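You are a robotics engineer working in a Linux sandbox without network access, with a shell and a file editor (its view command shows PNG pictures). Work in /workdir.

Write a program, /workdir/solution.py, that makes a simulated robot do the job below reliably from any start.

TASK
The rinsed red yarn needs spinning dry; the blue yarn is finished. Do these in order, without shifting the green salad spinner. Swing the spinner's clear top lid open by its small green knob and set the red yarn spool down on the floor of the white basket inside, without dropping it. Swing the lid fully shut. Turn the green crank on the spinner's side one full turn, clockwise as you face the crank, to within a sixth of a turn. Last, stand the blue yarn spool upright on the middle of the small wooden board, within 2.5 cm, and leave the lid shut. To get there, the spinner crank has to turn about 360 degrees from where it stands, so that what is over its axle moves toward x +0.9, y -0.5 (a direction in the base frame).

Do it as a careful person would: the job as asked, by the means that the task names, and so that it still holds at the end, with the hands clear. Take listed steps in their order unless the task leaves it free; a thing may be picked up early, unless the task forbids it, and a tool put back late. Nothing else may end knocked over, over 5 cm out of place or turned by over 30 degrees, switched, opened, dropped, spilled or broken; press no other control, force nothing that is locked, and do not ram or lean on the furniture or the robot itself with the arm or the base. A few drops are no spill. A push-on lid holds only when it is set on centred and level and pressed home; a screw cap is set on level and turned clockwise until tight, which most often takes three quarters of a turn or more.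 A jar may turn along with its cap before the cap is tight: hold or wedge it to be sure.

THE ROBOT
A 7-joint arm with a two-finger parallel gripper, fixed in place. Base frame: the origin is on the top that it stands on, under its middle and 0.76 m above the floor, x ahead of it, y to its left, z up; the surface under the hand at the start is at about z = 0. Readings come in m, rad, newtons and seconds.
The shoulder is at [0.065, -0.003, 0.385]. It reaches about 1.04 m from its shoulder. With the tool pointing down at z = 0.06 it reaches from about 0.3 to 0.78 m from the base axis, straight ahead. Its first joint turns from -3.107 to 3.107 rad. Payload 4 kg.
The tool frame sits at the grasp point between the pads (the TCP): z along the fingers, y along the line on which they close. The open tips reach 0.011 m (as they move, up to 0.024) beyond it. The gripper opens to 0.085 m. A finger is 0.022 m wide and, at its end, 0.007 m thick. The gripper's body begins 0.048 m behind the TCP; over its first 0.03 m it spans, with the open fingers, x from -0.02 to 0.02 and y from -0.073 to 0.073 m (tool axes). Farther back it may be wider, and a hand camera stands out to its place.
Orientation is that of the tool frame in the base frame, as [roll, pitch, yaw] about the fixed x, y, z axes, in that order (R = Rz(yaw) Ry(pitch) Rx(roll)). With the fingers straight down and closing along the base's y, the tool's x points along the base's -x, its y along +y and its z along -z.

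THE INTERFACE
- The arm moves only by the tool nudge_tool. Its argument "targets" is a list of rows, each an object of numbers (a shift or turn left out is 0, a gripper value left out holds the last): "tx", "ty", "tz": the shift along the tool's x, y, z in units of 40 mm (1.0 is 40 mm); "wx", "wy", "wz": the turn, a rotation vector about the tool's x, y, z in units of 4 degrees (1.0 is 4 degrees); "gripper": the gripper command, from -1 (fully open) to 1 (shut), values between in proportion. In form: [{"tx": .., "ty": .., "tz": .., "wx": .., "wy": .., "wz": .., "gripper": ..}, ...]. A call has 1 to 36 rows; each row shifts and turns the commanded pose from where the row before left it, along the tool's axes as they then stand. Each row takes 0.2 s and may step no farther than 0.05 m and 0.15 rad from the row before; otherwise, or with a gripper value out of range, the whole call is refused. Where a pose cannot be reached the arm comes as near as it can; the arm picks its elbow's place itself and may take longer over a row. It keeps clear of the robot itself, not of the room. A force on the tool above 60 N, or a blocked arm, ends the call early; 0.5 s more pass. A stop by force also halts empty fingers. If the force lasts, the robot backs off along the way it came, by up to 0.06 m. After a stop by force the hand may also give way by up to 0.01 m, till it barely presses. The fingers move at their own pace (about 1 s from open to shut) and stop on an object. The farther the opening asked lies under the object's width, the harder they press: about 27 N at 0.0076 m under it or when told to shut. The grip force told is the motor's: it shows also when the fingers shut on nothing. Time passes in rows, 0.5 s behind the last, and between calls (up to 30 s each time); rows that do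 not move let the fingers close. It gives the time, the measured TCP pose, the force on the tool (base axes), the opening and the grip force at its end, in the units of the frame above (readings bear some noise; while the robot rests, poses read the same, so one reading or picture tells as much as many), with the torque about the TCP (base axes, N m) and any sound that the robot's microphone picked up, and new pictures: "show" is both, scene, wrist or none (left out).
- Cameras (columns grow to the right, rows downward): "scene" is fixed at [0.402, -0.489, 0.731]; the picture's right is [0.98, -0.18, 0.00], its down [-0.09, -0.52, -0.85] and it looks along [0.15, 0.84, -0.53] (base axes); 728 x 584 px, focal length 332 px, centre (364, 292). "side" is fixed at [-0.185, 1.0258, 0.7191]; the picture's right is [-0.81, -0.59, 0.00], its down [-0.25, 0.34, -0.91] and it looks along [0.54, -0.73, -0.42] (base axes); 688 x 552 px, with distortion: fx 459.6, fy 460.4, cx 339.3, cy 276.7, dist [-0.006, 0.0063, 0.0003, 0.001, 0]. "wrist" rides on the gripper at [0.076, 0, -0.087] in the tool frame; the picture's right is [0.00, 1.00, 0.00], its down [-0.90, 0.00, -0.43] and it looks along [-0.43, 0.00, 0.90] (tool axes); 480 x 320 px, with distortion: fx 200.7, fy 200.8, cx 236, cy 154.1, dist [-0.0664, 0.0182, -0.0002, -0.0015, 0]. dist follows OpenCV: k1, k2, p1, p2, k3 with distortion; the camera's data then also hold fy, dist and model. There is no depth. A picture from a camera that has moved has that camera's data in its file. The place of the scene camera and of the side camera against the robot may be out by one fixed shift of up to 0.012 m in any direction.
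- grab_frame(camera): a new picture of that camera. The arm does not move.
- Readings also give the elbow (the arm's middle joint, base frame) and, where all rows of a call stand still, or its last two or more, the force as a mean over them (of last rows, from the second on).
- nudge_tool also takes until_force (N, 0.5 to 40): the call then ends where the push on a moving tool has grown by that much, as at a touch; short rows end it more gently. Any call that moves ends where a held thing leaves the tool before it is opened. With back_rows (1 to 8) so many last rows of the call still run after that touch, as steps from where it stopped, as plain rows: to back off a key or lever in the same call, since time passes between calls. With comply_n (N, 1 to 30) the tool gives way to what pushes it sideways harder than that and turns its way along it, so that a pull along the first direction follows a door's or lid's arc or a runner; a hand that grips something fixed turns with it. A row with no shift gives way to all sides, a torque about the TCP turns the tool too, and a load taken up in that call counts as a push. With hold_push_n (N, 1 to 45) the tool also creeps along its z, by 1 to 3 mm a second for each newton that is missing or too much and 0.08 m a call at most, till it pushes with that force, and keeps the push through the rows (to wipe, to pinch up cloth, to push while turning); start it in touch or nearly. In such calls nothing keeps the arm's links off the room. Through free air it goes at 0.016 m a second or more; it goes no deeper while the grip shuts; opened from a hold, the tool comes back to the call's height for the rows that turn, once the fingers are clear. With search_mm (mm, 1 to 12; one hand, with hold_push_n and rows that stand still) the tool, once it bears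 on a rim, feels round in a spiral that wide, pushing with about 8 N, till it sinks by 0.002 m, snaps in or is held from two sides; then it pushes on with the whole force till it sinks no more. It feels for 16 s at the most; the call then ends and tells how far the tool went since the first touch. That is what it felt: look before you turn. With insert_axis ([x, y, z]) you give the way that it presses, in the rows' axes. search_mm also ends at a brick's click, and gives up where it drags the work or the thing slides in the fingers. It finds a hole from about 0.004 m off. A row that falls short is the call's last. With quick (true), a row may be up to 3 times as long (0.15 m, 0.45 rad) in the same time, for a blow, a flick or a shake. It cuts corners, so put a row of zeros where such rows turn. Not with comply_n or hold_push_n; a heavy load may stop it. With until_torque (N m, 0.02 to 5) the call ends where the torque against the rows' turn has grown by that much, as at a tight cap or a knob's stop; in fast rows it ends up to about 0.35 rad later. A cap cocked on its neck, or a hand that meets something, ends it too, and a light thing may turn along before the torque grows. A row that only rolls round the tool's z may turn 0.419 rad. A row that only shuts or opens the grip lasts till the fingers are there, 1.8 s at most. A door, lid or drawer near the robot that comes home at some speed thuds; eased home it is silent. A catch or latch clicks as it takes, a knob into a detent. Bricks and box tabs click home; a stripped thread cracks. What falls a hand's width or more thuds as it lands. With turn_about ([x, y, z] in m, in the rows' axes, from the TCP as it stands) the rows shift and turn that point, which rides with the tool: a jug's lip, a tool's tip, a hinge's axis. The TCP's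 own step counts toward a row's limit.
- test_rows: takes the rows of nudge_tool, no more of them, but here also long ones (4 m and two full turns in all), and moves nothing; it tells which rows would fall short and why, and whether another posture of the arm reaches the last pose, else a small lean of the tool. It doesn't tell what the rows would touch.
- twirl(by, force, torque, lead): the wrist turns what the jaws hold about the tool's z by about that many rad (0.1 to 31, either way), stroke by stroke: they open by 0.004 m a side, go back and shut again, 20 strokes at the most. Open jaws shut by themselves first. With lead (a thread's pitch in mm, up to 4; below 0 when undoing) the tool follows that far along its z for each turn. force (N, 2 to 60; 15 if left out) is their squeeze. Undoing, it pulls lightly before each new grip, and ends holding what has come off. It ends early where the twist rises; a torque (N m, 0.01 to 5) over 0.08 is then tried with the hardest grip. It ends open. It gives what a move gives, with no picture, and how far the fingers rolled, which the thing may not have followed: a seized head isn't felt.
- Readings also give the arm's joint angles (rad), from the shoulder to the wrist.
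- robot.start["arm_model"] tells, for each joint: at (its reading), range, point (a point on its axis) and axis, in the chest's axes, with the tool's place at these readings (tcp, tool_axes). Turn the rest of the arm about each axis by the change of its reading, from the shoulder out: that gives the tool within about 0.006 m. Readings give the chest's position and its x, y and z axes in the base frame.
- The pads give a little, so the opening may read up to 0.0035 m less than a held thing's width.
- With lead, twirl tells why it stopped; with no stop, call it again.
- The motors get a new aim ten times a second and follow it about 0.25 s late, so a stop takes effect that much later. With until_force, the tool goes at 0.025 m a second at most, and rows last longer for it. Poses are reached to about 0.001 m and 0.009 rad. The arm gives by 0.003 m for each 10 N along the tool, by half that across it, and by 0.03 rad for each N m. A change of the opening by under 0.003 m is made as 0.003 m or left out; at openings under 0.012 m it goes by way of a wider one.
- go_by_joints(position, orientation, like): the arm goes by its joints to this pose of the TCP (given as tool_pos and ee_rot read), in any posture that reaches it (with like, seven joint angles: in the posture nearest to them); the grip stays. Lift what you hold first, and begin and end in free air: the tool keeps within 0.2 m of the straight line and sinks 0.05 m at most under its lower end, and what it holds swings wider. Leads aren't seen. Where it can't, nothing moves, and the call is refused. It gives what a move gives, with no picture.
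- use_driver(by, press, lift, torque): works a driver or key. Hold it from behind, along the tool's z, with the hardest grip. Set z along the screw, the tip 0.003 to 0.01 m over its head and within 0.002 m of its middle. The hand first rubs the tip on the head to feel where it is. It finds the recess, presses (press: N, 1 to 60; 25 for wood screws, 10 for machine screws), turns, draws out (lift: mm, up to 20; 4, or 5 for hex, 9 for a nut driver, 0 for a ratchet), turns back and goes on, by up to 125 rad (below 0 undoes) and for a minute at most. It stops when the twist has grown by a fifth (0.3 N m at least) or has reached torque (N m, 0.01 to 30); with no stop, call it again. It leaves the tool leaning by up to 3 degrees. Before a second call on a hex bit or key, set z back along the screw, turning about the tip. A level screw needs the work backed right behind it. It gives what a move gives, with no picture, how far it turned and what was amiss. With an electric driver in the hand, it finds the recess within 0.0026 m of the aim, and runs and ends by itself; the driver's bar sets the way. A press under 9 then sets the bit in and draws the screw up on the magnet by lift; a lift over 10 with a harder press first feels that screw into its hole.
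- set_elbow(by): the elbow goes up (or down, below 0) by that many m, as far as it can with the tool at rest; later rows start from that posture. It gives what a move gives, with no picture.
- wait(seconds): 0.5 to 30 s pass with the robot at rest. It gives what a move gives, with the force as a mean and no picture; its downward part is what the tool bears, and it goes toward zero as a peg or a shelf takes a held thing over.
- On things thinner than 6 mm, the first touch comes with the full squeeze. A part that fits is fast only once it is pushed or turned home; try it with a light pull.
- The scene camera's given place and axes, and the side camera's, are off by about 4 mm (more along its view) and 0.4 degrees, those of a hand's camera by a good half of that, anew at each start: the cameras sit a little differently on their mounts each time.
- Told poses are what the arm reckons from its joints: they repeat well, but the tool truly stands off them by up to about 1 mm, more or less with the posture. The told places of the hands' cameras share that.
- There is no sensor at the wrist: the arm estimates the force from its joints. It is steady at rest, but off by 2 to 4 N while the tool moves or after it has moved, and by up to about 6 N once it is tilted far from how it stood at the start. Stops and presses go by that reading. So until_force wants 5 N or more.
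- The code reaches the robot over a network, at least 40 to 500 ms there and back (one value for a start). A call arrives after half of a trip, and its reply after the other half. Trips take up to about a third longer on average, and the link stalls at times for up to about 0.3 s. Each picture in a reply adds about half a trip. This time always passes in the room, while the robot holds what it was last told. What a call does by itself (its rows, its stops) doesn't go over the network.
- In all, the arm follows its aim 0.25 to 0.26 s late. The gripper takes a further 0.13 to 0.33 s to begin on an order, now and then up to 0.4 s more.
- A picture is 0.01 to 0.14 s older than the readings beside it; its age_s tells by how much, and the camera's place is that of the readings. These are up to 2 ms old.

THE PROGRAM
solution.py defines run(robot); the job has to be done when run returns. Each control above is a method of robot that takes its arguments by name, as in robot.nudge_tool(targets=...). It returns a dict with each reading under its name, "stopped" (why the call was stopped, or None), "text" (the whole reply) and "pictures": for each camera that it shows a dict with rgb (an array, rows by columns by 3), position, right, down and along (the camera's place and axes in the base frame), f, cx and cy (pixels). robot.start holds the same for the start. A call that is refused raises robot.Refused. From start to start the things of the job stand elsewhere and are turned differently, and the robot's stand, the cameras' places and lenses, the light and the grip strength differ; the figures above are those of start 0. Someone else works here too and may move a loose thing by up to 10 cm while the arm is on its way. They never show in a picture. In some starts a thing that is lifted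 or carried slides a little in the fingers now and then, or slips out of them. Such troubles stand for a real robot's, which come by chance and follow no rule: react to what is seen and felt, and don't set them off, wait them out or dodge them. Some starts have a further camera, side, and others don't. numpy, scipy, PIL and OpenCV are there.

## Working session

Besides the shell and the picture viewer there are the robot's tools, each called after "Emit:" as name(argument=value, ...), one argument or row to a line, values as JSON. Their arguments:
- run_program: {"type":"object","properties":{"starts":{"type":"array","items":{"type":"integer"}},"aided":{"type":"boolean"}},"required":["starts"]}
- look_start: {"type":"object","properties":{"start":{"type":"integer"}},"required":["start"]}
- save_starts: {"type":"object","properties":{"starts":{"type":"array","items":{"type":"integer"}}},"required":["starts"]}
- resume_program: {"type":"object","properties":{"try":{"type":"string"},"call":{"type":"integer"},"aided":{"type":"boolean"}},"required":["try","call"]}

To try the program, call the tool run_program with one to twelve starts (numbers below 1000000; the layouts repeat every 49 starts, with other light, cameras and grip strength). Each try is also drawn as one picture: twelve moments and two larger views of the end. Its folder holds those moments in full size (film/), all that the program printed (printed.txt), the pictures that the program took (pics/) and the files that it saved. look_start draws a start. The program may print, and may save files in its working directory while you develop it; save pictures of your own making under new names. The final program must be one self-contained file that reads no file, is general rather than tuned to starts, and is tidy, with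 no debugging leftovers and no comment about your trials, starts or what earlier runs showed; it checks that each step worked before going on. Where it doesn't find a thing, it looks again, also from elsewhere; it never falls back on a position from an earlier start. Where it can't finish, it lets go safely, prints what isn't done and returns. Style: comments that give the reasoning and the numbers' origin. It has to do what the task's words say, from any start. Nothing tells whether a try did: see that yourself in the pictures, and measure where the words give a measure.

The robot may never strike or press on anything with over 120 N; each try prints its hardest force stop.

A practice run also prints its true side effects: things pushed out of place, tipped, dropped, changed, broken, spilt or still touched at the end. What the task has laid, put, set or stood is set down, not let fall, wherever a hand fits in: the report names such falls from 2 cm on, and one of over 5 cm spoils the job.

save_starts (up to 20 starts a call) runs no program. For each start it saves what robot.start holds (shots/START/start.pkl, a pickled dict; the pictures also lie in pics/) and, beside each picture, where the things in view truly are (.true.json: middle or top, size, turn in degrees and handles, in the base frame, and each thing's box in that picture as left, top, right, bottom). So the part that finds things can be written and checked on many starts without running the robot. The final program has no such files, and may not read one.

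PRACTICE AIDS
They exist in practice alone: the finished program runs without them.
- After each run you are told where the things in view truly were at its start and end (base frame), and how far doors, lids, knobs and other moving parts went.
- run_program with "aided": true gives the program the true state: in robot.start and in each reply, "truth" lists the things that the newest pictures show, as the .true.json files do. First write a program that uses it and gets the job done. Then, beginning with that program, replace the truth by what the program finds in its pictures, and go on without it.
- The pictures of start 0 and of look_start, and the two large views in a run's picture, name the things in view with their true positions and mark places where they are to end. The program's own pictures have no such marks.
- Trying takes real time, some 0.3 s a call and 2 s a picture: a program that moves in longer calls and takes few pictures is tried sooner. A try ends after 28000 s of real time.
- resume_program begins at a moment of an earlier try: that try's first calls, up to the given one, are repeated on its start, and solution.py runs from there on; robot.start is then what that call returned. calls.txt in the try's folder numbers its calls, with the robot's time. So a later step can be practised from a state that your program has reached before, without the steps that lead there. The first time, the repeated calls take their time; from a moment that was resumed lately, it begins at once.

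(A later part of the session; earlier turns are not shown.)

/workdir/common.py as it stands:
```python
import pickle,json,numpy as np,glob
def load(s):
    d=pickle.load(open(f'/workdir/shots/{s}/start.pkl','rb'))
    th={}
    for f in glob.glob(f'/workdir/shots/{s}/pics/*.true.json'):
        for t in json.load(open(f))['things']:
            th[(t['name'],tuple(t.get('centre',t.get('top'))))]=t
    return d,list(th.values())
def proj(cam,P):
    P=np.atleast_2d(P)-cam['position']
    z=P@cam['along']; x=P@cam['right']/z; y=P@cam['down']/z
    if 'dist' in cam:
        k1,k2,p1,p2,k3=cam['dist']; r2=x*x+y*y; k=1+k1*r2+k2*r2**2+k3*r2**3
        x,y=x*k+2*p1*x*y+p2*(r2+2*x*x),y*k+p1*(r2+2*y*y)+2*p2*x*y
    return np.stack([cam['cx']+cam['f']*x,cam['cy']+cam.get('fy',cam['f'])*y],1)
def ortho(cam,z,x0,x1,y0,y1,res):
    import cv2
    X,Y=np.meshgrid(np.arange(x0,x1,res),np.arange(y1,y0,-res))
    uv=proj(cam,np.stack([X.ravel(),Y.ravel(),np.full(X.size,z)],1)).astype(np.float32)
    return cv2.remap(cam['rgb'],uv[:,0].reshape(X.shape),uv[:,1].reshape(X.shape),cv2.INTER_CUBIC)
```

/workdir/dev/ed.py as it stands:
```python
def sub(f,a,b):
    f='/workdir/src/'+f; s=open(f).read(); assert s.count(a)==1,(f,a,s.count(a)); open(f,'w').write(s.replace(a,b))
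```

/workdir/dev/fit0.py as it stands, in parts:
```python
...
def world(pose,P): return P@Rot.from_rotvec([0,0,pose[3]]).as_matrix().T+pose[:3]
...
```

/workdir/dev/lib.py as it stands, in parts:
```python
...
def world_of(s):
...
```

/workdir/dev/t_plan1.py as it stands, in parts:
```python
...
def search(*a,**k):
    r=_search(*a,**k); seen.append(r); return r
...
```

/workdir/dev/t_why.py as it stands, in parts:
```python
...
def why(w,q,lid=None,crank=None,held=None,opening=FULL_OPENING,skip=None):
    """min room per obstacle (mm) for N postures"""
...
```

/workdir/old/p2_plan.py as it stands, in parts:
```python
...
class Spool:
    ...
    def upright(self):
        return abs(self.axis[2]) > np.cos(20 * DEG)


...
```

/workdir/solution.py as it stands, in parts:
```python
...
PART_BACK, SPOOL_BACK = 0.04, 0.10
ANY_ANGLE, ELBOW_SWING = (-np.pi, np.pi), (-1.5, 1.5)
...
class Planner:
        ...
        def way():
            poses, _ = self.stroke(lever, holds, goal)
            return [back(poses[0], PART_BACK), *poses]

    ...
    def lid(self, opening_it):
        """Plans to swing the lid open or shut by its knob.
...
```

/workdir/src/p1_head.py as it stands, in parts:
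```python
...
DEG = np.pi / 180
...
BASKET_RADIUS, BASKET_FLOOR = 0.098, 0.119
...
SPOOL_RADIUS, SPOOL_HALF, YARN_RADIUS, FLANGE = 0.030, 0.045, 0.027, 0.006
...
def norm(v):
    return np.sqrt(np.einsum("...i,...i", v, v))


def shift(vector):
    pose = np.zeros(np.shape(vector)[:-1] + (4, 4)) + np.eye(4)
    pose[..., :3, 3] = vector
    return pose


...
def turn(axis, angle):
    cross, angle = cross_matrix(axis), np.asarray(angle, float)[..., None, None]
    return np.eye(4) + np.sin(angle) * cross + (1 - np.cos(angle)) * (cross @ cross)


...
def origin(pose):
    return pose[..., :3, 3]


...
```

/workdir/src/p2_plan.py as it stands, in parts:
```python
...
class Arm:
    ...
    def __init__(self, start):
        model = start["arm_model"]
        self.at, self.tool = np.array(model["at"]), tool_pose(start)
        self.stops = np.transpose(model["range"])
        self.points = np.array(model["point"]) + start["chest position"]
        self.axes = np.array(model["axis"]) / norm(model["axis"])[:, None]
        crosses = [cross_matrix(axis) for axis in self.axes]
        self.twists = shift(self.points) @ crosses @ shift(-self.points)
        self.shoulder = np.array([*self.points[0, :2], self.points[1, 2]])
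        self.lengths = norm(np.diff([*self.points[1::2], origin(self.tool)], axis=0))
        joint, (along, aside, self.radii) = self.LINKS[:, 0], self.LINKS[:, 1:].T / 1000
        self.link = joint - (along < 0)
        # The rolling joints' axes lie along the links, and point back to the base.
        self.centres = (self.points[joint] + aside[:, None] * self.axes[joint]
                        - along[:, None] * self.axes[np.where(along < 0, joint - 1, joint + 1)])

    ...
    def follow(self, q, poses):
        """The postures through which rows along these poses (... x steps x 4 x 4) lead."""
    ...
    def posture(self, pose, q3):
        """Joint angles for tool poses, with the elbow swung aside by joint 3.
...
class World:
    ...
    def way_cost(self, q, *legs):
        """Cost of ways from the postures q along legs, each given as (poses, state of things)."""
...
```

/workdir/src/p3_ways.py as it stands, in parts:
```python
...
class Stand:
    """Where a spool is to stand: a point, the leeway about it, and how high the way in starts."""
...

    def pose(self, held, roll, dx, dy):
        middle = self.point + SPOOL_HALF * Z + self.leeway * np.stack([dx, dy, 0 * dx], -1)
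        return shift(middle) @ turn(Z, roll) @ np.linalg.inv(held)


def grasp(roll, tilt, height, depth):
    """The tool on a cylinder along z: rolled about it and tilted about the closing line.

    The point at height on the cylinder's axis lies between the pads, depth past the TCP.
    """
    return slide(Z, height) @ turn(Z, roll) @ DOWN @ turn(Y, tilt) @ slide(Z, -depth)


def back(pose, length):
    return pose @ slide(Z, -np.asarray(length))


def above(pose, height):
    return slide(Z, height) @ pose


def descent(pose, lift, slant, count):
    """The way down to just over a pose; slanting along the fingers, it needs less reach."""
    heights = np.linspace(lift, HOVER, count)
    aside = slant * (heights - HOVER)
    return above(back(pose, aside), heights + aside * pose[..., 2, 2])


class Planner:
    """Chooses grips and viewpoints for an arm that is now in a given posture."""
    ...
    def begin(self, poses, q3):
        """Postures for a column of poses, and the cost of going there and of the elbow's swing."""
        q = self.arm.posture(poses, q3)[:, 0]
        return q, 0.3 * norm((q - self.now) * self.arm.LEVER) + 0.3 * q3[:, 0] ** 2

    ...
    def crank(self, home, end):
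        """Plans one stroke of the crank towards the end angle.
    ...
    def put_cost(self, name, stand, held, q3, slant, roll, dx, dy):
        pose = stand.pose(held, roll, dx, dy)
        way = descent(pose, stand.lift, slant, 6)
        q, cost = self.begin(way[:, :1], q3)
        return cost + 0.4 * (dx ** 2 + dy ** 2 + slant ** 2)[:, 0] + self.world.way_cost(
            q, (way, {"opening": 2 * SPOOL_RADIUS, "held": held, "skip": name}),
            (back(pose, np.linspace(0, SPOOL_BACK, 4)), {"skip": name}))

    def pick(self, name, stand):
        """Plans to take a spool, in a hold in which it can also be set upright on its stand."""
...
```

```bash
cd /workdir; cat dev/lib.py dev/t_plan1.py dev/t_why.py dev/ed.py dev/sum.py; cat dev/spy.py; diff old/v7/p3_ways.py src/p3_ways.py
```

```text
import sys,time,glob; sys.path.insert(0,'/workdir'); sys.path.insert(0,'/workdir/dev')
from common import load,proj
from fit0 import pose_truth
for f in sorted(glob.glob('/workdir/src/p*.py')): exec(compile(open(f).read(),f,'exec'))
np.set_printoptions(precision=3,suppress=True,linewidth=200)
def tool_of(d):
    T=shift(d['tool_pos']); T[:3,:3]=Rotation.from_euler('xyz',d['ee_rot']).as_matrix(); return T
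def cam_of(c):
    T=shift(c['position']); T[:3,:3]=np.array([c['right'],c['down'],c['along']]).T; return T
def world_of(s):
    d,th=load(s); w=World(Arm(d)); p=pose_truth(th); w.things['spinner']=shift(p[:3])@turn(Z,p[3])
    sp=[t for t in th if t['name']=='yarn spool']
    def redness(t):
        r=0
        for c in d['pictures'].values():
            u=proj(c,t['centre'])[0].astype(int)
            if 0<=u[0]<c['rgb'].shape[1] and 0<=u[1]<c['rgb'].shape[0]: px=c['rgb'][u[1],u[0]].astype(float); r+=px[0]-px[1]
        return r
    sp.sort(key=redness); w.things['blue spool']=shift(sp[0]['centre']); w.things['red spool']=shift(sp[1]['centre'])
    b=[t for t in th if t['name']=='breakfast board'][0]; w.things['board']=shift(np.r_[b['centre'][:2],w.table])@turn(Z,(b['yaw']+90)*DEG)
    return d,w
from lib import *
import lib
_best=best; last=[0]; _search=search; seen=[]
def search(*a,**k):
    r=_search(*a,**k); seen.append(r); return r
def best(*a):
    seen.clear()
    try: return _best(*a)
    finally: last[0]=min(seen,key=lambda r:r[1])
lib.search=search; lib.best=best
def dg(v): return np.round(np.array(v)/DEG).astype(int)
def test(s,d,w,parts):
    T=tool_of(d); mount=np.linalg.inv(T)@cam_of(d['pictures']['wrist']); out=[]; t0=time.time(); Q=[np.array(d['joint angles'])]
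    pl=lambda:Planner(w,Q[0])
    def go(P,q,then=(),**k):
        e=between(P,w.arm.pose(q)); assert norm(e[:3])<.003 and norm(e[3:])<.02,e
        r=w.route(Q[0],q,k.get('opening',.085)); Q[0]=q
        for leg in then: Q[0]=w.arm.follow(Q[0],leg)[-1]
        return len(r)-1
    def attempt(f):
        try: f()
        except Setback as e: out.append('!!!! %s %s %.0f'%(e,last[0][0],last[0][1]))
    def looks():
        e=[]
        for i in range(4):
            P,q=pl().look(mount,origin(w.spinner)+LID_TOP*Z,.3,50*DEG,e); e.append(P); out.append('L%.1f/%d'%(last[0][1],go(P,q)))
    def stroke(lever,q,way,goal):
        st=np.array(way()[1:])
        n=go(back(st[0],PART_BACK),q,[st,back(st[-1:],PART_BACK)],opening=lever.passing); setattr(w,lever.moves,goal); return n
    def lid(op):
        p=pl().lid(op); c=last[0]; out.append('lid%s h%.0f %.1f/%d'%(dg(np.r_[c[0][:4],c[0][4]**3]),1000*c[0][5],c[1],stroke(KNOB,*p)))
    def carry(name,stand):
        go(*pl().look(mount,origin(w.things[name]),.3,25*DEG,[]))
        q,way,held=pl().pick(name,stand); P=way()[1]; c=last[0]; n=go(back(P,SPOOL_BACK),q,[P[None],above(P[None],.08)]); del w.things[name]
        w.held=held; q,way,_=pl().put(name,lambda:stand); top,hov,P=way(); c2=last[0]; n2=go(top,q,[line(top,hov,5),P[None],back(P[None],.1)],held=held,opening=.06); w.things[name]=P@held; w.held=None
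        out.append('%s q3 %d tilt %d slant %.1f %.1f,%.1f/%d/%d'%(name[:3],dg(c[0][0]),dg(c[0][3]),c2[0][1],c[1],c2[1],n,n2))
    def crank():
        o=[]; home=w.spinner
        try:
          while w.crank<2*np.pi-10*DEG and len(o)<30:
            y=pl().steadying(home,2*np.pi); p=pl().crank(home,2*np.pi); c=last[0]; n=stroke(HANDLE,*p); w.things['spinner']=w.spinner@twist(y); o.append('%d(%d,%.1f/%d)%s'%(dg(p[2]),dg(c[0][3]),c[1],n,(y*[1e3,1e3,0,0,0,1/DEG])[[0,1,5]].round(1) if y.any() else ''))
        finally: out.append('\n     crank '+' '.join(o))
    if 'l' in parts: attempt(looks)
    if 'k' in parts: attempt(lambda:lid(True))
    w.lid=max(w.lid,84*DEG)
    if 's' in parts: attempt(lambda:carry('red spool',Stand(origin(w.spinner)+BASKET_FLOOR*Z,.025,.15)))
    w.things.pop('red spool',0)
    if 'k' in parts: attempt(lambda:lid(False))
    w.lid=0.
    if 'c' in parts: attempt(crank)
    if 's' in parts: attempt(lambda:carry('blue spool',Stand(origin(w.things['board'])+BOARD_TOP*Z,0,.08)))
    print(s,'%.0fs'%(time.time()-t0),' '.join(out),flush=True)
if __name__=='__main__':
    for s in map(int,sys.argv[2:]): test(s,*world_of(s),sys.argv[1])
from lib import *
def why(w,q,lid=None,crank=None,held=None,opening=FULL_OPENING,skip=None):
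    """min room per obstacle (mm) for N postures"""
    spheres=w.arm.spheres(q,opening)
    if held is not None:
        rims=np.vstack([ring(SPOOL_RADIUS-0.006,z,8) for z in (-0.039,0,0.039)]); rims=np.insert(place(w.arm.pose(q)@held,rims),3,0.007,-1); spheres=np.concatenate([spheres,rims],1)
    p,r,L=spheres[...,:3],spheres[0,:,3],len(Arm.LINKS)
    f={**w.distances(p,w.lid if lid is None else lid,w.crank if crank is None else crank),**w.arm.from_mount(p)}; f.pop(skip,None); f['column'][:,:L]=1
    out={}
    for n,d in f.items():
        g=d-r; out[n+'/link']=g[:,:L].min(1); out[n+'/hand']=g[:,L:].min(1)
    for j in range(7): out['q%d'%(j+1)]=0.1*np.minimum(q[:,j]-w.arm.LOW[j],w.arm.HIGH[j]-q[:,j])
    return out
if __name__=='__main__':
  for s in map(int,sys.argv[1:]):
    d,w=world_of(s); print('start',s)
    rolls=np.arange(-180,180,15)*DEG; tilts=np.arange(0,106,7.5)*DEG; q3s=np.arange(-1.5,1.51,0.25)
    for a in (0,30,60,75,86):
        R,T,F,Q=[x.ravel() for x in np.meshgrid(rolls,tilts,[0,np.pi],q3s,indexing='ij')]
        P=w.spinner@knob_pose(a*DEG)@grasp(R,T,-0.003+0*R,0.013+0*R)@turn(Z,F)
        q=w.arm.follow(w.arm.posture(P,Q),P[:,None])[:,0]
        o=why(w,q,lid=a*DEG,opening=.026,skip='knob'); m=np.min(list(o.values()),0).reshape(len(rolls),len(tilts),2,-1).max(3)
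        print('lid',a,'rows tilt, columns roll -180..165; flip 0 | flip pi')
        for i,t in enumerate(tilts): print('%4d'%(t/DEG),' | '.join(''.join('.' if v<0 else str(min(9,int(v*1000/2))) for v in m[:,i,f]) for f in (0,1)))
def sub(f,a,b):
    f='/workdir/src/'+f; s=open(f).read(); assert s.count(a)==1,(f,a,s.count(a)); open(f,'w').write(s.replace(a,b))
import sys,glob,re
for d in sorted(sum([glob.glob(f'/workdir/runs/{a}_*') for a in sys.argv[1:]],[])):
    L=open(d+'/log.txt').read().split('\n')
    sp=[l for l in L if l.startswith('   fit spinner OK')]
    cal=[l for l in sp if 'scene' in l]
    f=lambda l:re.search(r'\[.*?\] yaw \S+',l).group(0)
    F=max(max(abs(float(x)) for x in m.split(',')) for m in re.findall(r' F \[(.*?)\]','\n'.join(L)))
    print(d.split('/')[-1],f(cal[-1]),'->',f(sp[-1]),'NO:',{n:sum(l.startswith(f'   fit {n} NO') for l in L) for n in ('spinner','board','red spool','blue spool')},'maxF',F,'refused',sum('REFUSED' in l for l in L),'elb',max(re.findall(r'elb (\S+)','\n'.join(L))),'lookouts',sum('lookouts' in l for l in L),L[-2][:8])


import pickle, time
np.set_printoptions(precision=4,suppress=True,linewidth=200)
LOG=[None]
def log(*a): print(*a,file=LOG[0],flush=True)
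class Spy:
    def __init__(s,robot):
        s.r=robot; s.start=robot.start; s.Refused=robot.Refused; s.n=0; s.arm=Arm(robot.start); s.shots=[]; s.tag='start'; LOG[0]=open('log.txt','w')
        s.note(robot.start,'start',{})
    def note(s,d,name,k):
        if 'tool_pos' not in d: d={**s.last,**d,'text':''}
        s.last={a:b for a,b in d.items() if a!='pictures'}
        q=np.array(d['joint angles']); want=None
        if 'like' in k: want=np.array(k['like'])
        if 'targets' in k and len(k['targets'])>1 and not d['stopped']:
            T=s.T; P=[]
            for r in k['targets']: T=T@twist(np.array([r.get(a,0) for a in Hand.ROW_KEYS])*Hand.ROW_UNITS); P.append(T)
            want=s.arm.follow(s.q,np.array(P))[-1]
        el=lambda q:place(s.arm.moves(q)[2],s.arm.points[3:4])[0]
        e=0 if want is None else norm(el(want)-el(q)); s.q=q; s.T=tool_pose(d)
        extra=[l for l in d['text'].split('\n') if l and l.split(':')[0] not in ('t','tool_pos','ee_rot','ft_force','wrist_torque','opening','finger_force','joint angles','elbow','chest position','chest axes','mean force') and not l.startswith('joints allow')]
        fr=sys._getframe(); st=[]
        while fr:
            if type(fr.f_locals.get('self')).__name__=='Job': st.append(fr.f_code.co_name)
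            fr=fr.f_back
        s.tag='/'.join(x for x in st[::-1] if '<' not in x)
        if name!='grab_frame': log(s.n,s.tag,name[:5],len(k.get('targets',[])),'t',d['t'],d['tool_pos'],'F',d['ft_force'],'op',d['opening'],d['finger_force'],'q',d['joint angles'],'elb %.3f'%e,d['stopped'] or '',extra or '')
        if d.get('pictures'): s.shots.append((s.n,s.tag,{**d,'pictures':{c:{a:b for a,b in p.items() if a!='rgb'} for c,p in d['pictures'].items()}}))
    def __getattr__(s,name):
        f=getattr(s.r,name)
        def call(**k):
            try: d=f(**k)
            except s.Refused as e: log('REFUSED',name,e); raise
            s.n+=1; s.note(d,name,k); return d
        return call
import sys
_fit=Eyes.fit
def fit(self,name,views,guess,spread,cameras=False):
    r=_fit(self,name,views,guess,spread,cameras); b=between(guess[0],r.pose)
    log('   fit',name,'OK' if confirmed(r) else 'NO',len(views),origin(r.pose),'yaw %.1f tilt %.0f'%(np.arctan2(r.pose[1,0],r.pose[0,0])/DEG,np.arccos(min(1,abs(r.pose[2,2])))/DEG),'d %.1f'%(1000*norm(b[:3])),
        'lid %.1f crank %.1f'%(r.lid/DEG,r.crank/DEG) if name=='spinner' else '',' '.join('%s %d/%d'%(k[:2],r.met[k],r.due[k]) for k in r.met if k!='wall'),{k:(v*np.r_[[1000]*3,[1/DEG]*3]).round(1) for k,v in r.errors.items()} if cameras else '')
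    return r
Eyes.fit=fit
_run=run
def run(robot):
    robot=Spy(robot); t0=time.process_time()
    try: _run(robot)
    finally:
        pickle.dump(robot.shots,open('shots.pkl','wb')); log('cpu',time.process_time()-t0)
3,4c3,4
< # The lid falls back from under 82 degrees and has its stop at 95.
< LID_OPEN, LID_STAYS = 92 * DEG, 84 * DEG
---
> # The lid falls back from under 81 degrees, and has its stop at 95.
> LID_STAYS, LID_GOALS = 80 * DEG, (84 * DEG, 92 * DEG)
6a7
> HOVER = 0.025                   # from this height a spool is lowered gently, straight down
7a9,10
> # What is free in setting a spool down: elbow, slant, roll, and the share of the leeway in x and y.
> PUT_CHOICES = ELBOW_SWING, (0, 1), ANY_ANGLE, (-1, 1), (-1, 1)
47,55c50,54
< def best(cost, what, *bounds):
<     """The cheapest free way; where a search finds only a tight one or none, it tries harder."""
<     found = []
<     for count, enough in ((1500, 4), (7500, 8), (40000, BLOCKED)):
<         found.append(search(cost, *zip(*bounds), count))
<         choice, total = min(found, key=lambda result: result[1])
<         if total < enough:
<             return choice
<     raise NoRoom(f"the arm has no room to {what}")
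---
> def descent(pose, lift, slant, count):
>     """The way down to just over a pose; slanting along the fingers, it needs less reach."""
>     heights = np.linspace(lift, HOVER, count)
>     aside = slant * (heights - HOVER)
>     return above(back(pose, aside), heights + aside * pose[..., 2, 2])
99c98,99
<         the pads; that loads the spinner and is kept small.
---
>         the pads; that loads the spinner and is kept small.  Where the lid opens away from the
>         robot, the fingers have to come over its edge, and then take the knob nearer to its end.
101c101,103
<         def holds(roll, first, last, height, count):
---
>         def holds(roll, tilt, pivot, height, count):
>             # Cubed, most samples pivot little.  The pivot is nil with the lid open.
>             share = np.linspace(opening_it, not opening_it, count)
103c105
<             return grasp(roll, first + (last - first) * np.linspace(0, 1, count), height, 0.013)
---
>             return grasp(roll, tilt + pivot ** 3 * share, height, 0.013)
105,108c107,113
<         def cost(q3, goal, roll, first, last, height):
<             liking = (abs(last - first) + 0.2 * (first ** 2 + last ** 2)
<                       + ((height + 0.006) / 0.003) ** 2 + ((goals[1] - goal) / 0.05) ** 2)
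<             way = holds(roll, first, last, height, 8)
---
>         def cost(q3, goal, roll, tilt, pivot, height):
>             # The pads' contact has its middle 0.006 down the knob; pivoting about any other point
>             # would drag the spinner.
>             raised = (height + 0.006) / 0.006
>             liking = (abs(pivot ** 3) * (1 + 2 * raised) + raised + 10 * (goals[1] - goal)
>                       + 0.2 * (tilt ** 2 + (tilt + pivot ** 3) ** 2))
>             way = holds(roll, tilt, pivot, height, 8)
111c116
<         goals = (LID_STAYS + 2 * DEG, LID_OPEN) if opening_it else (0, 0)
---
>         goals = LID_GOALS if opening_it else (0, 0)
113c118
<                                (-1.8, 1.8), (-0.006, 0))
---
>                                (-1.2, 1.2), (-0.006, 0.004))
164,169c169,174
<     def put_cost(self, name, stand, held, q3, *put):
<         pose = stand.pose(held, *put)
<         q, cost = self.begin(above(pose, stand.lift), q3)
<         holding = {"opening": 2 * SPOOL_RADIUS, "held": held, "skip": name}
<         return cost + 0.4 * (put[1] ** 2 + put[2] ** 2)[:, 0] + self.world.way_cost(
<             q, (above(pose, np.linspace(stand.lift, 0.015, 5)), holding),
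---
>     def put_cost(self, name, stand, held, q3, slant, roll, dx, dy):
>         pose = stand.pose(held, roll, dx, dy)
>         way = descent(pose, stand.lift, slant, 6)
>         q, cost = self.begin(way[:, :1], q3)
>         return cost + 0.4 * (dx ** 2 + dy ** 2 + slant ** 2)[:, 0] + self.world.way_cost(
>             q, (way, {"opening": 2 * SPOOL_RADIUS, "held": held, "skip": name}),
191c196
<                            (-1.3, 1.3), (0.012, 0.032), ELBOW_SWING, ANY_ANGLE, (-1, 1), (-1, 1))
---
>                            (-1.3, 1.3), (0.012, 0.032), *PUT_CHOICES)
197,200c202,208
<         world, lift = self.world, stand().lift
<         q3, *choice = best(lambda *put: self.put_cost(name, stand(), world.held, *put),
<                            f"set the {name} down", ELBOW_SWING, ANY_ANGLE, (-1, 1), (-1, 1))
<         return self.plan(lambda: above(stand().pose(world.held, *choice), [lift, 0]), q3)
---
>         def way():
>             pose = stand().pose(self.world.held, *choice)
>             return [*descent(pose, stand().lift, slant, 2), pose]
> 
>         q3, slant, *choice = best(lambda *put: self.put_cost(name, stand(), self.world.held, *put),
>                                   f"set the {name} down", *PUT_CHOICES)
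>         return self.plan(way, q3)
```

```bash
cd /workdir/dev; cat > t_45.py <<'E'
from lib import *
from t_why import why
s=int(sys.argv[1]); d,w=world_of(s); w.lid=92*DEG
print('shoulder',w.arm.shoulder,'lengths',w.arm.lengths)
for n,p in w.things.items(): print(n,origin(p),'r %.3f az %.0f'%(norm(origin(p)[:2]-w.arm.shoulder[:2]),np.arctan2(*(origin(p)-w.arm.shoulder)[1::-1])/DEG),'yaw %.0f'%(np.arctan2(p[1,0],p[0,0])/DEG))
pl=Planner(w,np.array(d['joint angles'])); name='red spool'
stand=Stand(origin(w.spinner)+BASKET_FLOOR*Z,.025,.15)
for tilt in np.arange(-70,71,10)*DEG:
  for height in (0.025,0.034):
    tool=grasp(0,tilt,height,0.003); held=np.linalg.inv(tool)
    def pc(q3,roll):
        pose=w.things[name]@turn(Z,roll)@tool
        q,total=pl.begin(back(pose,SPOOL_BACK),q3)
        return total+w.way_cost(q,(back(pose,np.linspace(SPOOL_BACK,0,4)),{'skip':name}),(above(pose,np.array([.04,.08])),{'skip':name}))
    a,ca=search(pc,*zip(ELBOW_SWING,ANY_ANGLE),1500)
    b,cb=search(lambda *p:pl.put_cost(name,stand,held,*p),*zip(*PUT_CHOICES),6000)
    P=stand.pose(held,*b[2:]); way=descent(P,stand.lift,b[1],6); q=w.arm.follow(w.arm.posture(way[0],b[0]),np.vstack([way,P[None]]))
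    o=why(w,q,held=held,opening=.06,skip=name); o2=why(w,w.arm.follow(q[-1],back(P,np.linspace(0,.1,4))),skip=name)
    t=sorted([(v.min(),k,v.argmin()) for k,v in o.items()]+[(v.min(),'out:'+k,v.argmin()) for k,v in o2.items()])[:4]
    print('tilt %3d h %.3f pick %6.1f %s put %6.1f %s'%(tilt/DEG,height,ca,a,cb,b),' '.join('%s@%d %.0f'%(k,i,1000*v) for v,k,i in t),flush=True)
E
python t_45.py 45
```

```text
shoulder [ 0.06  -0.     0.385] lengths [0.421 0.314 0.31 ]
spinner [0.568 0.363 0.3  ] r 0.625 az 36 yaw -112
blue spool [0.53  0.077 0.345] r 0.476 az 9 yaw 0
red spool [0.868 0.249 0.345] r 0.846 az 17 yaw 0
board [ 0.929 -0.055  0.3  ] r 0.871 az -4 yaw 61
tilt -70 h 0.025 pick    2.2 [0.163 0.855] put  853.5 [-0.209  0.091  0.784 -0.988 -0.985] out:bowl/hand@0 -24 bowl/hand@6 -24 q6@3 17 out:q4@3 23
tilt -70 h 0.034 pick    1.4 [0.17 0.83] put  514.5 [-1.138  0.134  0.962 -0.964 -0.999] out:bowl/hand@0 -26 bowl/hand@6 -26 q6@4 5 out:q6@0 21
tilt -59 h 0.025 pick    1.3 [0.176 0.817] put  709.6 [-0.385  0.253 -0.246 -0.6    0.152] bowl/hand@6 -22 out:bowl/hand@0 -22 out:table/link@2 30 table/link@2 30
tilt -59 h 0.034 pick    1.3 [0.169 0.828] put  619.5 [ 0.322  0.397  1.525 -0.029 -0.636] out:bowl/hand@1 -20 bowl/hand@6 -20 out:lid/hand@3 26 out:hinge/hand@0 28
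tilt -50 h 0.025 pick    1.3 [0.136 0.842] put  377.1 [ 0.159  0.438  1.104 -0.296 -0.587] out:bowl/hand@1 -15 bowl/hand@6 -14 out:table/link@0 30 table/link@1 30
tilt -50 h 0.034 pick    1.3 [0.14  0.836] put  282.3 [-0.079  0.159 -0.394 -0.618  0.258] out:bowl/hand@1 -9 bowl/hand@6 -6 q6@0 24 table/link@1 30
tilt -40 h 0.025 pick    2.5 [0.548 0.685] put  253.3 [-0.085  0.     1.234 -0.289 -0.819] out:bowl/hand@1 -8 bowl/hand@6 -4 out:table/link@3 30 table/link@1 30
tilt -40 h 0.034 pick    3.3 [0.658 0.655] put  176.8 [-0.234  0.017  1.141 -0.303 -0.659] out:bowl/hand@0 -1 bowl/hand@6 -1 out:table/link@1 30 table/link@0 30
tilt -29 h 0.025 pick 7636.5 [-1.5    0.121] put  168.6 [-0.152  0.151  0.219 -0.994 -0.221] bowl/hand@6 -1 out:bowl/hand@0 -0 table/link@4 30 out:table/link@1 30
tilt -29 h 0.034 pick 8074.4 [1.341 0.326] put  166.1 [ 0.118  0.094  0.114 -1.    -0.115] bowl/hand@6 -1 out:bowl/hand@0 -0 out:table/link@2 30 table/link@4 30
tilt -20 h 0.025 pick 11048.9 [-1.5   -0.023] put    3.7 [ 0.46   0.754  0.905 -0.783 -1.   ] bowl/hand@6 -1 out:bowl/hand@0 2 q6@0 11 q7@0 20
tilt -20 h 0.034 pick 11027.4 [1.487 0.704] put    3.2 [-0.364  0.962  0.345 -0.99  -0.355] bowl/hand@6 -1 out:bowl/hand@0 5 q6@0 8 q7@0 15
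tilt -10 h 0.025 pick 22082.1 [-0.945 -0.291] put 5124.8 [-1.497  0.234  0.461 -1.    -0.81 ] q4@0 -524 table/hand@0 -145 q6@1 -40 q7@1 -8
tilt -10 h 0.034 pick 22370.1 [1.125 0.558] put 5312.9 [-1.438  0.577  0.421 -0.992 -1.   ] q4@0 -529 table/hand@0 -168 q6@1 -46 out:q6@3 -13
tilt   0 h 0.025 pick 23098.8 [1.359 2.316] put 9981.4 [ 1.18   0.286  2.726 -1.    -0.999] q4@0 -572 out:q4@3 -354 q6@4 -43 out:q6@3 -35
tilt   0 h 0.034 pick 23177.1 [1.36  2.195] put 10882.3 [-1.497  0.736  1.53  -0.888 -0.994] q4@0 -548 out:q4@3 -370 q6@3 -68 out:q6@3 -62
tilt  10 h 0.025 pick 22059.7 [ 1.162 -3.142] put 5072.7 [-1.5    0.062 -2.585 -0.97  -0.878] q4@0 -522 table/hand@0 -154 q6@1 -41 out:q6@3 -5
tilt  10 h 0.034 pick 22104.4 [ 1.152 -2.899] put 5220.7 [-1.5    0.411 -2.546 -1.    -0.998] q4@0 -526 table/hand@0 -158 q6@1 -46 out:q6@3 -10
tilt  20 h 0.025 pick 11010.6 [-1.392  2.888] put    2.3 [ 0.097  0.858 -2.535 -0.34  -0.235] bowl/hand@6 -1 out:bowl/hand@0 4 q6@0 14 q4@0 21
tilt  20 h 0.034 pick 11222.8 [-1.487  3.111] put    2.1 [ 0.098  1.    -2.53  -0.429 -0.301] bowl/hand@6 -1 q6@0 11 out:bowl/hand@0 13 q4@0 20
tilt  29 h 0.025 pick 7630.2 [-1.5   -3.038] put    1.7 [ 0.102  0.101 -2.526  0.625  0.44 ] bowl/hand@6 -1 out:bowl/hand@0 9 out:table/link@0 30 table/link@0 30
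tilt  29 h 0.034 pick 7737.9 [ 1.404 -2.789] put    1.6 [ 0.11   0.243 -2.531  0.665  0.466] bowl/hand@6 -1 out:bowl/hand@0 10 out:table/link@0 30 table/link@1 30
tilt  40 h 0.025 pick    2.4 [ 0.527 -2.452] put  175.4 [-0.025  0.024 -2.312  1.     1.   ] out:bowl/hand@1 -1 bowl/hand@6 -1 out:table/link@0 30 table/link@4 30
tilt  40 h 0.034 pick    3.0 [ 0.63  -2.482] put    3.2 [-0.047  0.038 -2.351  1.     1.   ] bowl/hand@6 -1 out:bowl/hand@0 1 out:table/link@1 30 table/link@2 30
tilt  50 h 0.025 pick    1.2 [ 0.134 -2.301] put  558.9 [-0.075  0.079 -2.355  1.     1.   ] out:bowl/hand@1 -17 bowl/hand@6 -8 out:mast/link@3 27 q6@6 27
tilt  50 h 0.034 pick    1.3 [ 0.151 -2.302] put  318.4 [-0.32   0.007 -2.345  1.     1.   ] out:bowl/hand@1 -14 bowl/hand@6 -8 q6@6 29 out:q6@0 29
tilt  59 h 0.025 pick    1.2 [ 0.174 -2.327] put  791.7 [ 0.164  0.126 -2.261  1.     1.   ] out:bowl/hand@0 -26 bowl/hand@6 -25 q6@6 20 out:q6@0 20
tilt  59 h 0.034 pick    1.2 [ 0.166 -2.32 ] put  665.9 [-0.937  0.355 -2.226 -0.96  -0.958] out:bowl/hand@1 -23 bowl/hand@6 -20 q6@6 5 out:q6@0 5
tilt  70 h 0.025 pick    1.2 [ 0.168 -2.287] put  854.0 [ 0.08   0.112 -2.343 -0.975 -1.   ] bowl/hand@5 -24 out:bowl/hand@0 -24 mast/link@4 20 out:mast/link@1 20
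tilt  70 h 0.034 pick    1.2 [ 0.174 -2.311] put  769.5 [-0.307  0.203 -2.348 -0.98  -0.995] out:bowl/hand@0 -24 bowl/hand@6 -24 q6@4 19 out:q4@3 25
```

View /workdir/shots/45/pics/000_side.png

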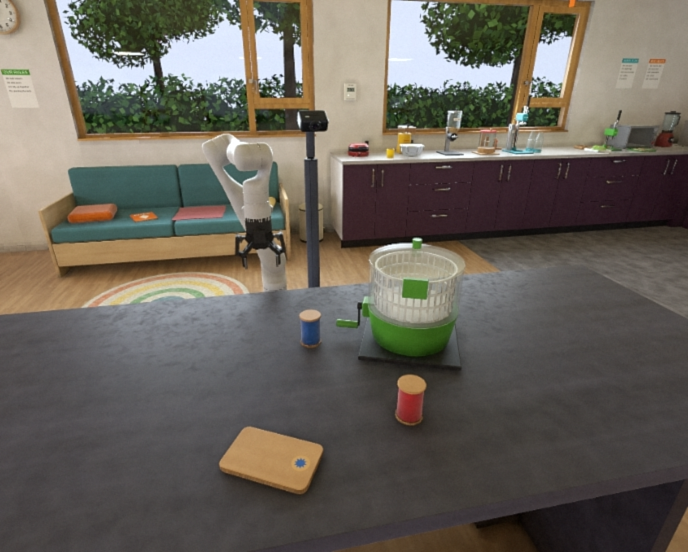

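```bash
cd /workdir/dev; cat > /tmp/e.py <<'E'
from ed import sub
sub('p3_ways.py','''# What is free in setting a spool down: elbow, slant, roll, and the share of the leeway in x and y.
PUT_CHOICES = ELBOW_SWING, (0, 1), ANY_ANGLE, (-1, 1), (-1, 1)
''','''# What is free in setting a spool down: elbow, slant, roll, and shares of the lean and the leeway.
PUT_CHOICES = ELBOW_SWING, (0, 1), ANY_ANGLE, (-1, 1), (-1, 1), (-1, 1)
''')
sub('p3_ways.py','''    def pose(self, held, roll, dx, dy):
        middle = self.point + SPOOL_HALF * Z + self.leeway * np.stack([dx, dy, 0 * dx], -1)
        return shift(middle) @ turn(Z, roll) @ np.linalg.inv(held)
''','''    def pose(self, held, roll, lean, dx, dy):
        """The tool's pose as the spool touches down; cubed, most samples of the lean are small.

        A spool topples from 34 degrees on; let go at 14 degrees or less, it settles upright.
        """
        lean = 14 * DEG * lean ** 3
        height = SPOOL_HALF * np.cos(lean) + SPOOL_RADIUS * abs(np.sin(lean))
        middle = self.point + np.stack([self.leeway * dx, self.leeway * dy, height], -1)
        return shift(middle) @ turn(Z, roll) @ turn(Y, lean) @ np.linalg.inv(held)
''')
sub('p3_ways.py','''    def put_cost(self, name, stand, held, q3, slant, roll, dx, dy):
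        pose = stand.pose(held, roll, dx, dy)
''','''    def put_cost(self, name, stand, held, q3, slant, roll, lean, dx, dy):
        pose = stand.pose(held, roll, lean, dx, dy)
''')
sub('p3_ways.py','''        return cost + 0.4 * (dx ** 2 + dy ** 2 + slant ** 2)[:, 0] + self.world.way_cost(
''','''        liking = 0.4 * (dx ** 2 + dy ** 2 + slant ** 2) + 2 * abs(lean) ** 3
        return cost + liking[:, 0] + self.world.way_cost(
''')
E
python /tmp/e.py; cat > t_45b.py <<'E'
from t_plan1 import *
import lib
s=int(sys.argv[1])
for seed in range(int(sys.argv[2])):
    lib.RANDOM=np.random.default_rng(seed)
    d,w=world_of(s); w.lid=92*DEG; pl=Planner(w,np.array(d['joint angles'])); stand=Stand(origin(w.spinner)+BASKET_FLOOR*Z,.025,.15); t0=time.time()
    try: p=pl.pick('red spool',stand)
    except NoRoom: pass
    print(seed,last[0][0],'%.1f'%last[0][1],[round(r[1],1) for r in seen],'%.0fs'%(time.time()-t0),flush=True)
E
python t_45b.py 45 6
```

```text
0 [ 0.868 -0.485 -2.486  0.694  0.029  0.832  0.648 -2.307  0.991  1.   ] 7.2 [np.float64(183.9), np.float64(7.2)] 6s
1 [ 1.437 -0.335 -2.549  0.671  0.032 -0.312  0.319  3.131  0.753 -0.077] 11.6 [np.float64(229.2), np.float64(11.6), np.float64(12.5)] 16s
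2 [ 0.869 -0.492 -2.449  0.7    0.028 -0.488  0.668 -2.287  0.982  1.   ] 7.1 [np.float64(193.6), np.float64(17.0), np.float64(7.1)] 15s
3 [ 1.44  -0.902 -2.569  0.661  0.026 -0.951  0.618 -2.109  0.796  0.995] 174.6 [np.float64(191.2), np.float64(203.3), np.float64(174.6)] 15s
4 [ 0.667 -0.158 -2.451  0.701  0.028 -0.151  0.459 -2.321  1.     1.   ] 6.6 [np.float64(232.9), np.float64(6.6)] 5s
5 [ 0.777 -0.862 -2.554  0.669  0.032 -1.42   0.    -2.806  0.993 -0.261] 13.1 [np.float64(184.3), np.float64(178.4), np.float64(13.1)] 15sTraceback (most recent call last):
  File "/tmp/e.py", line 1, in <module>
    from ed import sub
ModuleNotFoundError: No module named 'ed'
```

```bash
cd /workdir/dev; PYTHONPATH=. python /tmp/e.py && python t_45b.py 45 6
```

```text
0 [ 0.109  0.    -2.395  0.735  0.025  0.891  0.444  3.077 -0.857  0.615 -0.137] 5.7 [np.float64(207.7), np.float64(5.7)] 5s
1 [-0.181 -0.659 -2.391  0.75   0.025  0.165  0.267 -2.352 -0.808  0.908  0.943] 5.5 [np.float64(195.4), np.float64(5.5)] 5s
2 [ 0.264 -0.107 -2.375  0.761  0.023 -0.075  0.54  -2.928 -0.93   0.97   0.216] 5.8 [np.float64(5.9), np.float64(5.8)] 5s
3 [ 0.831 -0.874 -2.375  0.754  0.03   0.11   0.707  3.142 -0.805  0.718 -0.05 ] 5.7 [np.float64(7.5), np.float64(5.7)] 5s
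4 [ 0.557 -0.289 -2.4    0.742  0.024  0.249  0.133 -2.53  -0.842  0.969  0.796] 5.6 [np.float64(236.1), np.float64(5.6)] 5s
5 [-0.548 -0.785 -2.386  0.757  0.025 -0.655  0.625 -2.9   -0.878  0.574  0.419] 5.9 [np.float64(8.2), np.float64(5.9)] 5s
```

```bash
cd /workdir/dev; cat > t_search.py <<'E'
from lib import *
import lib
def variant(kind):
    def search(cost, low, high, count=1500, widest=np.inf):
        R=lib.RANDOM
        low, high = np.array(low, float), np.array(high, float)
        samples = R.uniform(low, high, (count, len(low)))
        kept, costs = np.empty((0, len(low))), np.empty(0)
        sched=((0.1, 60), (0.06, 40), (0.04, 20), (0.02, 10), (0.01, 5), (0, 1))
        n=min(count // 6, 1500)
        if 'L' in kind: sched=((0.2,60),(0.15,50),(0.1, 40),(0.1,30), (0.08, 20),(0.06,15), (0.04, 10),(0.03,8), (0.02, 5), (0.01, 3), (0, 1)); n=n//2
        for spread, keep in sched:
            batches = np.array_split(samples, 1 + len(samples) // 1000)
            costs = np.concatenate([costs] + [cost(*batch.T[..., None]) for batch in batches])
            kept = np.vstack([kept, samples])
            order = costs.argsort()[:keep]
            kept, costs = kept[order], costs[order]
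            base=R.choice(kept, n); sp=spread * np.minimum(high - low, widest)
            if 'C' in kind: samples=(base+0.5*sp*R.standard_cauchy(base.shape)).clip(low,high)
            elif 'c' in kind: samples=(base+0.25*sp*R.standard_cauchy(base.shape)).clip(low,high)
            elif 'S' in kind: samples=(base+1.5*sp*R.normal(size=base.shape)*(R.random(base.shape)<0.4)).clip(low,high)
            else: samples = R.normal(base,sp).clip(low, high)
        return kept[0], costs[0]
    return search
class Got(Exception): pass
def problem(f):
    def b(cost,what,*bounds): raise Got(cost,bounds)
    lib.best=b
    try: f()
    except Got as g: return g.args
probs={}
for s,k in [(45,'red'),(38,'open'),(44,'open'),(44,'shut'),(8,'open'),(8,'red'),(31,'open'),(32,'red'),(6,'crank'),(40,'crank')]:
    d,w=world_of(s); pl=Planner(w,np.array(d['joint angles']))
    if k in('red','shut'): w.lid=(85 if s==44 else 92)*DEG
    if k=='crank': w.crank=100*DEG
    probs[s,k]=problem({'red':lambda:pl.pick('red spool',Stand(origin(w.spinner)+BASKET_FLOOR*Z,.025,.15)),'open':lambda:pl.lid(True),'shut':lambda:pl.lid(False),'crank':lambda:pl.crank(w.spinner,2*np.pi)}[k])
for kind in sys.argv[2:]:
    t0=time.time(); print(kind)
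    for key,(cost,bounds) in probs.items():
        r=[]
        for seed in range(5):
            lib.RANDOM=np.random.default_rng(seed); r.append(variant(kind)(cost,*zip(*bounds),int(sys.argv[1]))[1])
        print('   ',key,np.round(np.sort(r),1),flush=True)
    print('   time %.0f'%(time.time()-t0))
E
export OMP_NUM_THREADS=1 OPENBLAS_NUM_THREADS=1; (python t_search.py 3000 N S C > /tmp/a.txt &  python t_search.py 3000 LN LS LC > /tmp/b.txt; wait); paste /tmp/a.txt /tmp/b.txt | column -t -s$'\t'
```

```text
bash: column: command not found
```

```bash
cat /tmp/a.txt /tmp/b.txt
```

```text
N
    (45, 'red') [5.7 6.2 6.4 7.  7.8]
    (38, 'open') [ 12.6  13.1 345.9 366.2 453.6]
    (44, 'open') [187.6 192.2 195.2 198.9 212.1]
    (44, 'shut') [187.1 188.5 192.7 193.1 202.8]
    (8, 'open') [3.5 3.5 3.6 3.6 3.6]
    (8, 'red') [3.2 3.6 3.6 3.9 4. ]
    (31, 'open') [6.1 6.1 6.1 6.2 6.3]
    (32, 'red') [5.7 6.6 6.8 7.5 9. ]
    (6, 'crank') [3.2 3.2 3.3 3.5 3.7]
    (40, 'crank') [2.9 3.  3.2 3.3 3.4]
   time 70
S
    (45, 'red') [5.9 6.1 6.1 6.4 6.9]
    (38, 'open') [ 11.5  12.7 202.  404.  441.6]
    (44, 'open') [188.2 189.8 193.1 201.5 450. ]
    (44, 'shut') [187.4 187.7 188.3 194.  215.3]
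    (8, 'open') [3.4 3.5 3.5 3.6 3.7]
    (8, 'red') [3.2 3.5 3.7 3.7 3.8]
    (31, 'open') [6.1 6.2 6.2 6.2 6.8]
    (32, 'red') [6.  6.7 7.  8.3 9.4]
    (6, 'crank') [3.1 3.2 3.2 3.2 3.3]
    (40, 'crank') [2.8 2.8 2.9 3.2 3.3]
   time 74
C
    (45, 'red') [5.7 6.  6.1 6.3 6.7]
    (38, 'open') [11.7 12.5 12.5 12.9 13.2]
    (44, 'open') [188.1 191.2 192.  197.1 383.2]
    (44, 'shut') [177.1 187.3 190.6 191.3 206.7]
    (8, 'open') [3.4 3.4 3.4 3.4 3.4]
    (8, 'red') [3.3 3.3 3.3 3.4 3.5]
    (31, 'open') [6.1 6.1 6.2 6.5 7. ]
    (32, 'red') [5.9 5.9 6.5 7.  9.3]
    (6, 'crank') [3.2 3.2 3.3 3.3 3.3]
    (40, 'crank') [2.8 2.8 2.8 3.  3.1]
   time 68
LN
    (45, 'red') [5.7 5.7 5.9 6.  6.7]
    (38, 'open') [ 11.1  11.5  11.7 200.  353.1]
    (44, 'open') [188.4 190.5 192.3 193.2 212.7]
    (44, 'shut') [182.6 187.6 188.3 191.5 191.7]
    (8, 'open') [3.4 3.4 3.4 3.5 3.5]
    (8, 'red') [3.  3.1 3.1 3.2 3.7]
    (31, 'open') [6.1 6.1 6.2 6.3 6.9]
    (32, 'red') [5.5 5.5 6.3 6.9 9.7]
    (6, 'crank') [3.2 3.2 3.3 3.3 3.4]
    (40, 'crank') [3.  3.  3.  3.1 3.7]
   time 65
LS
    (45, 'red') [5.5 5.6 5.7 5.8 6.3]
    (38, 'open') [ 9.9 11.6 11.9 12.3 12.9]
    (44, 'open') [190.7 192.6 194.6 238.5 374.5]
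    (44, 'shut') [ 16.2 186.6 186.8 189.5 192. ]
    (8, 'open') [3.4 3.4 3.4 3.4 3.4]
    (8, 'red') [3.  3.  3.  3.3 3.4]
    (31, 'open') [6.1 6.1 6.1 6.1 6.2]
    (32, 'red') [5.3 5.5 5.8 6.2 9.3]
    (6, 'crank') [3.1 3.1 3.1 3.2 3.2]
    (40, 'crank') [2.7 2.7 2.8 2.9 3.2]
   time 69
LC
    (45, 'red') [5.4 5.4 5.5 5.6 5.6]
    (38, 'open') [11.3 11.3 11.4 11.6 11.8]
    (44, 'open') [187.1 189.2 189.3 191.4 192.4]
    (44, 'shut') [174.3 181.3 188.9 190.7 191.2]
    (8, 'open') [3.4 3.4 3.4 3.4 3.4]
    (8, 'red') [3.  3.1 3.1 3.2 3.4]
    (31, 'open') [6.1 6.1 6.1 6.2 6.2]
    (32, 'red') [5.5 5.8 5.8 5.9 5.9]
    (6, 'crank') [3.2 3.2 3.2 3.2 3.3]
    (40, 'crank') [2.7 2.8 2.8 2.8 2.9]
   time 62
```

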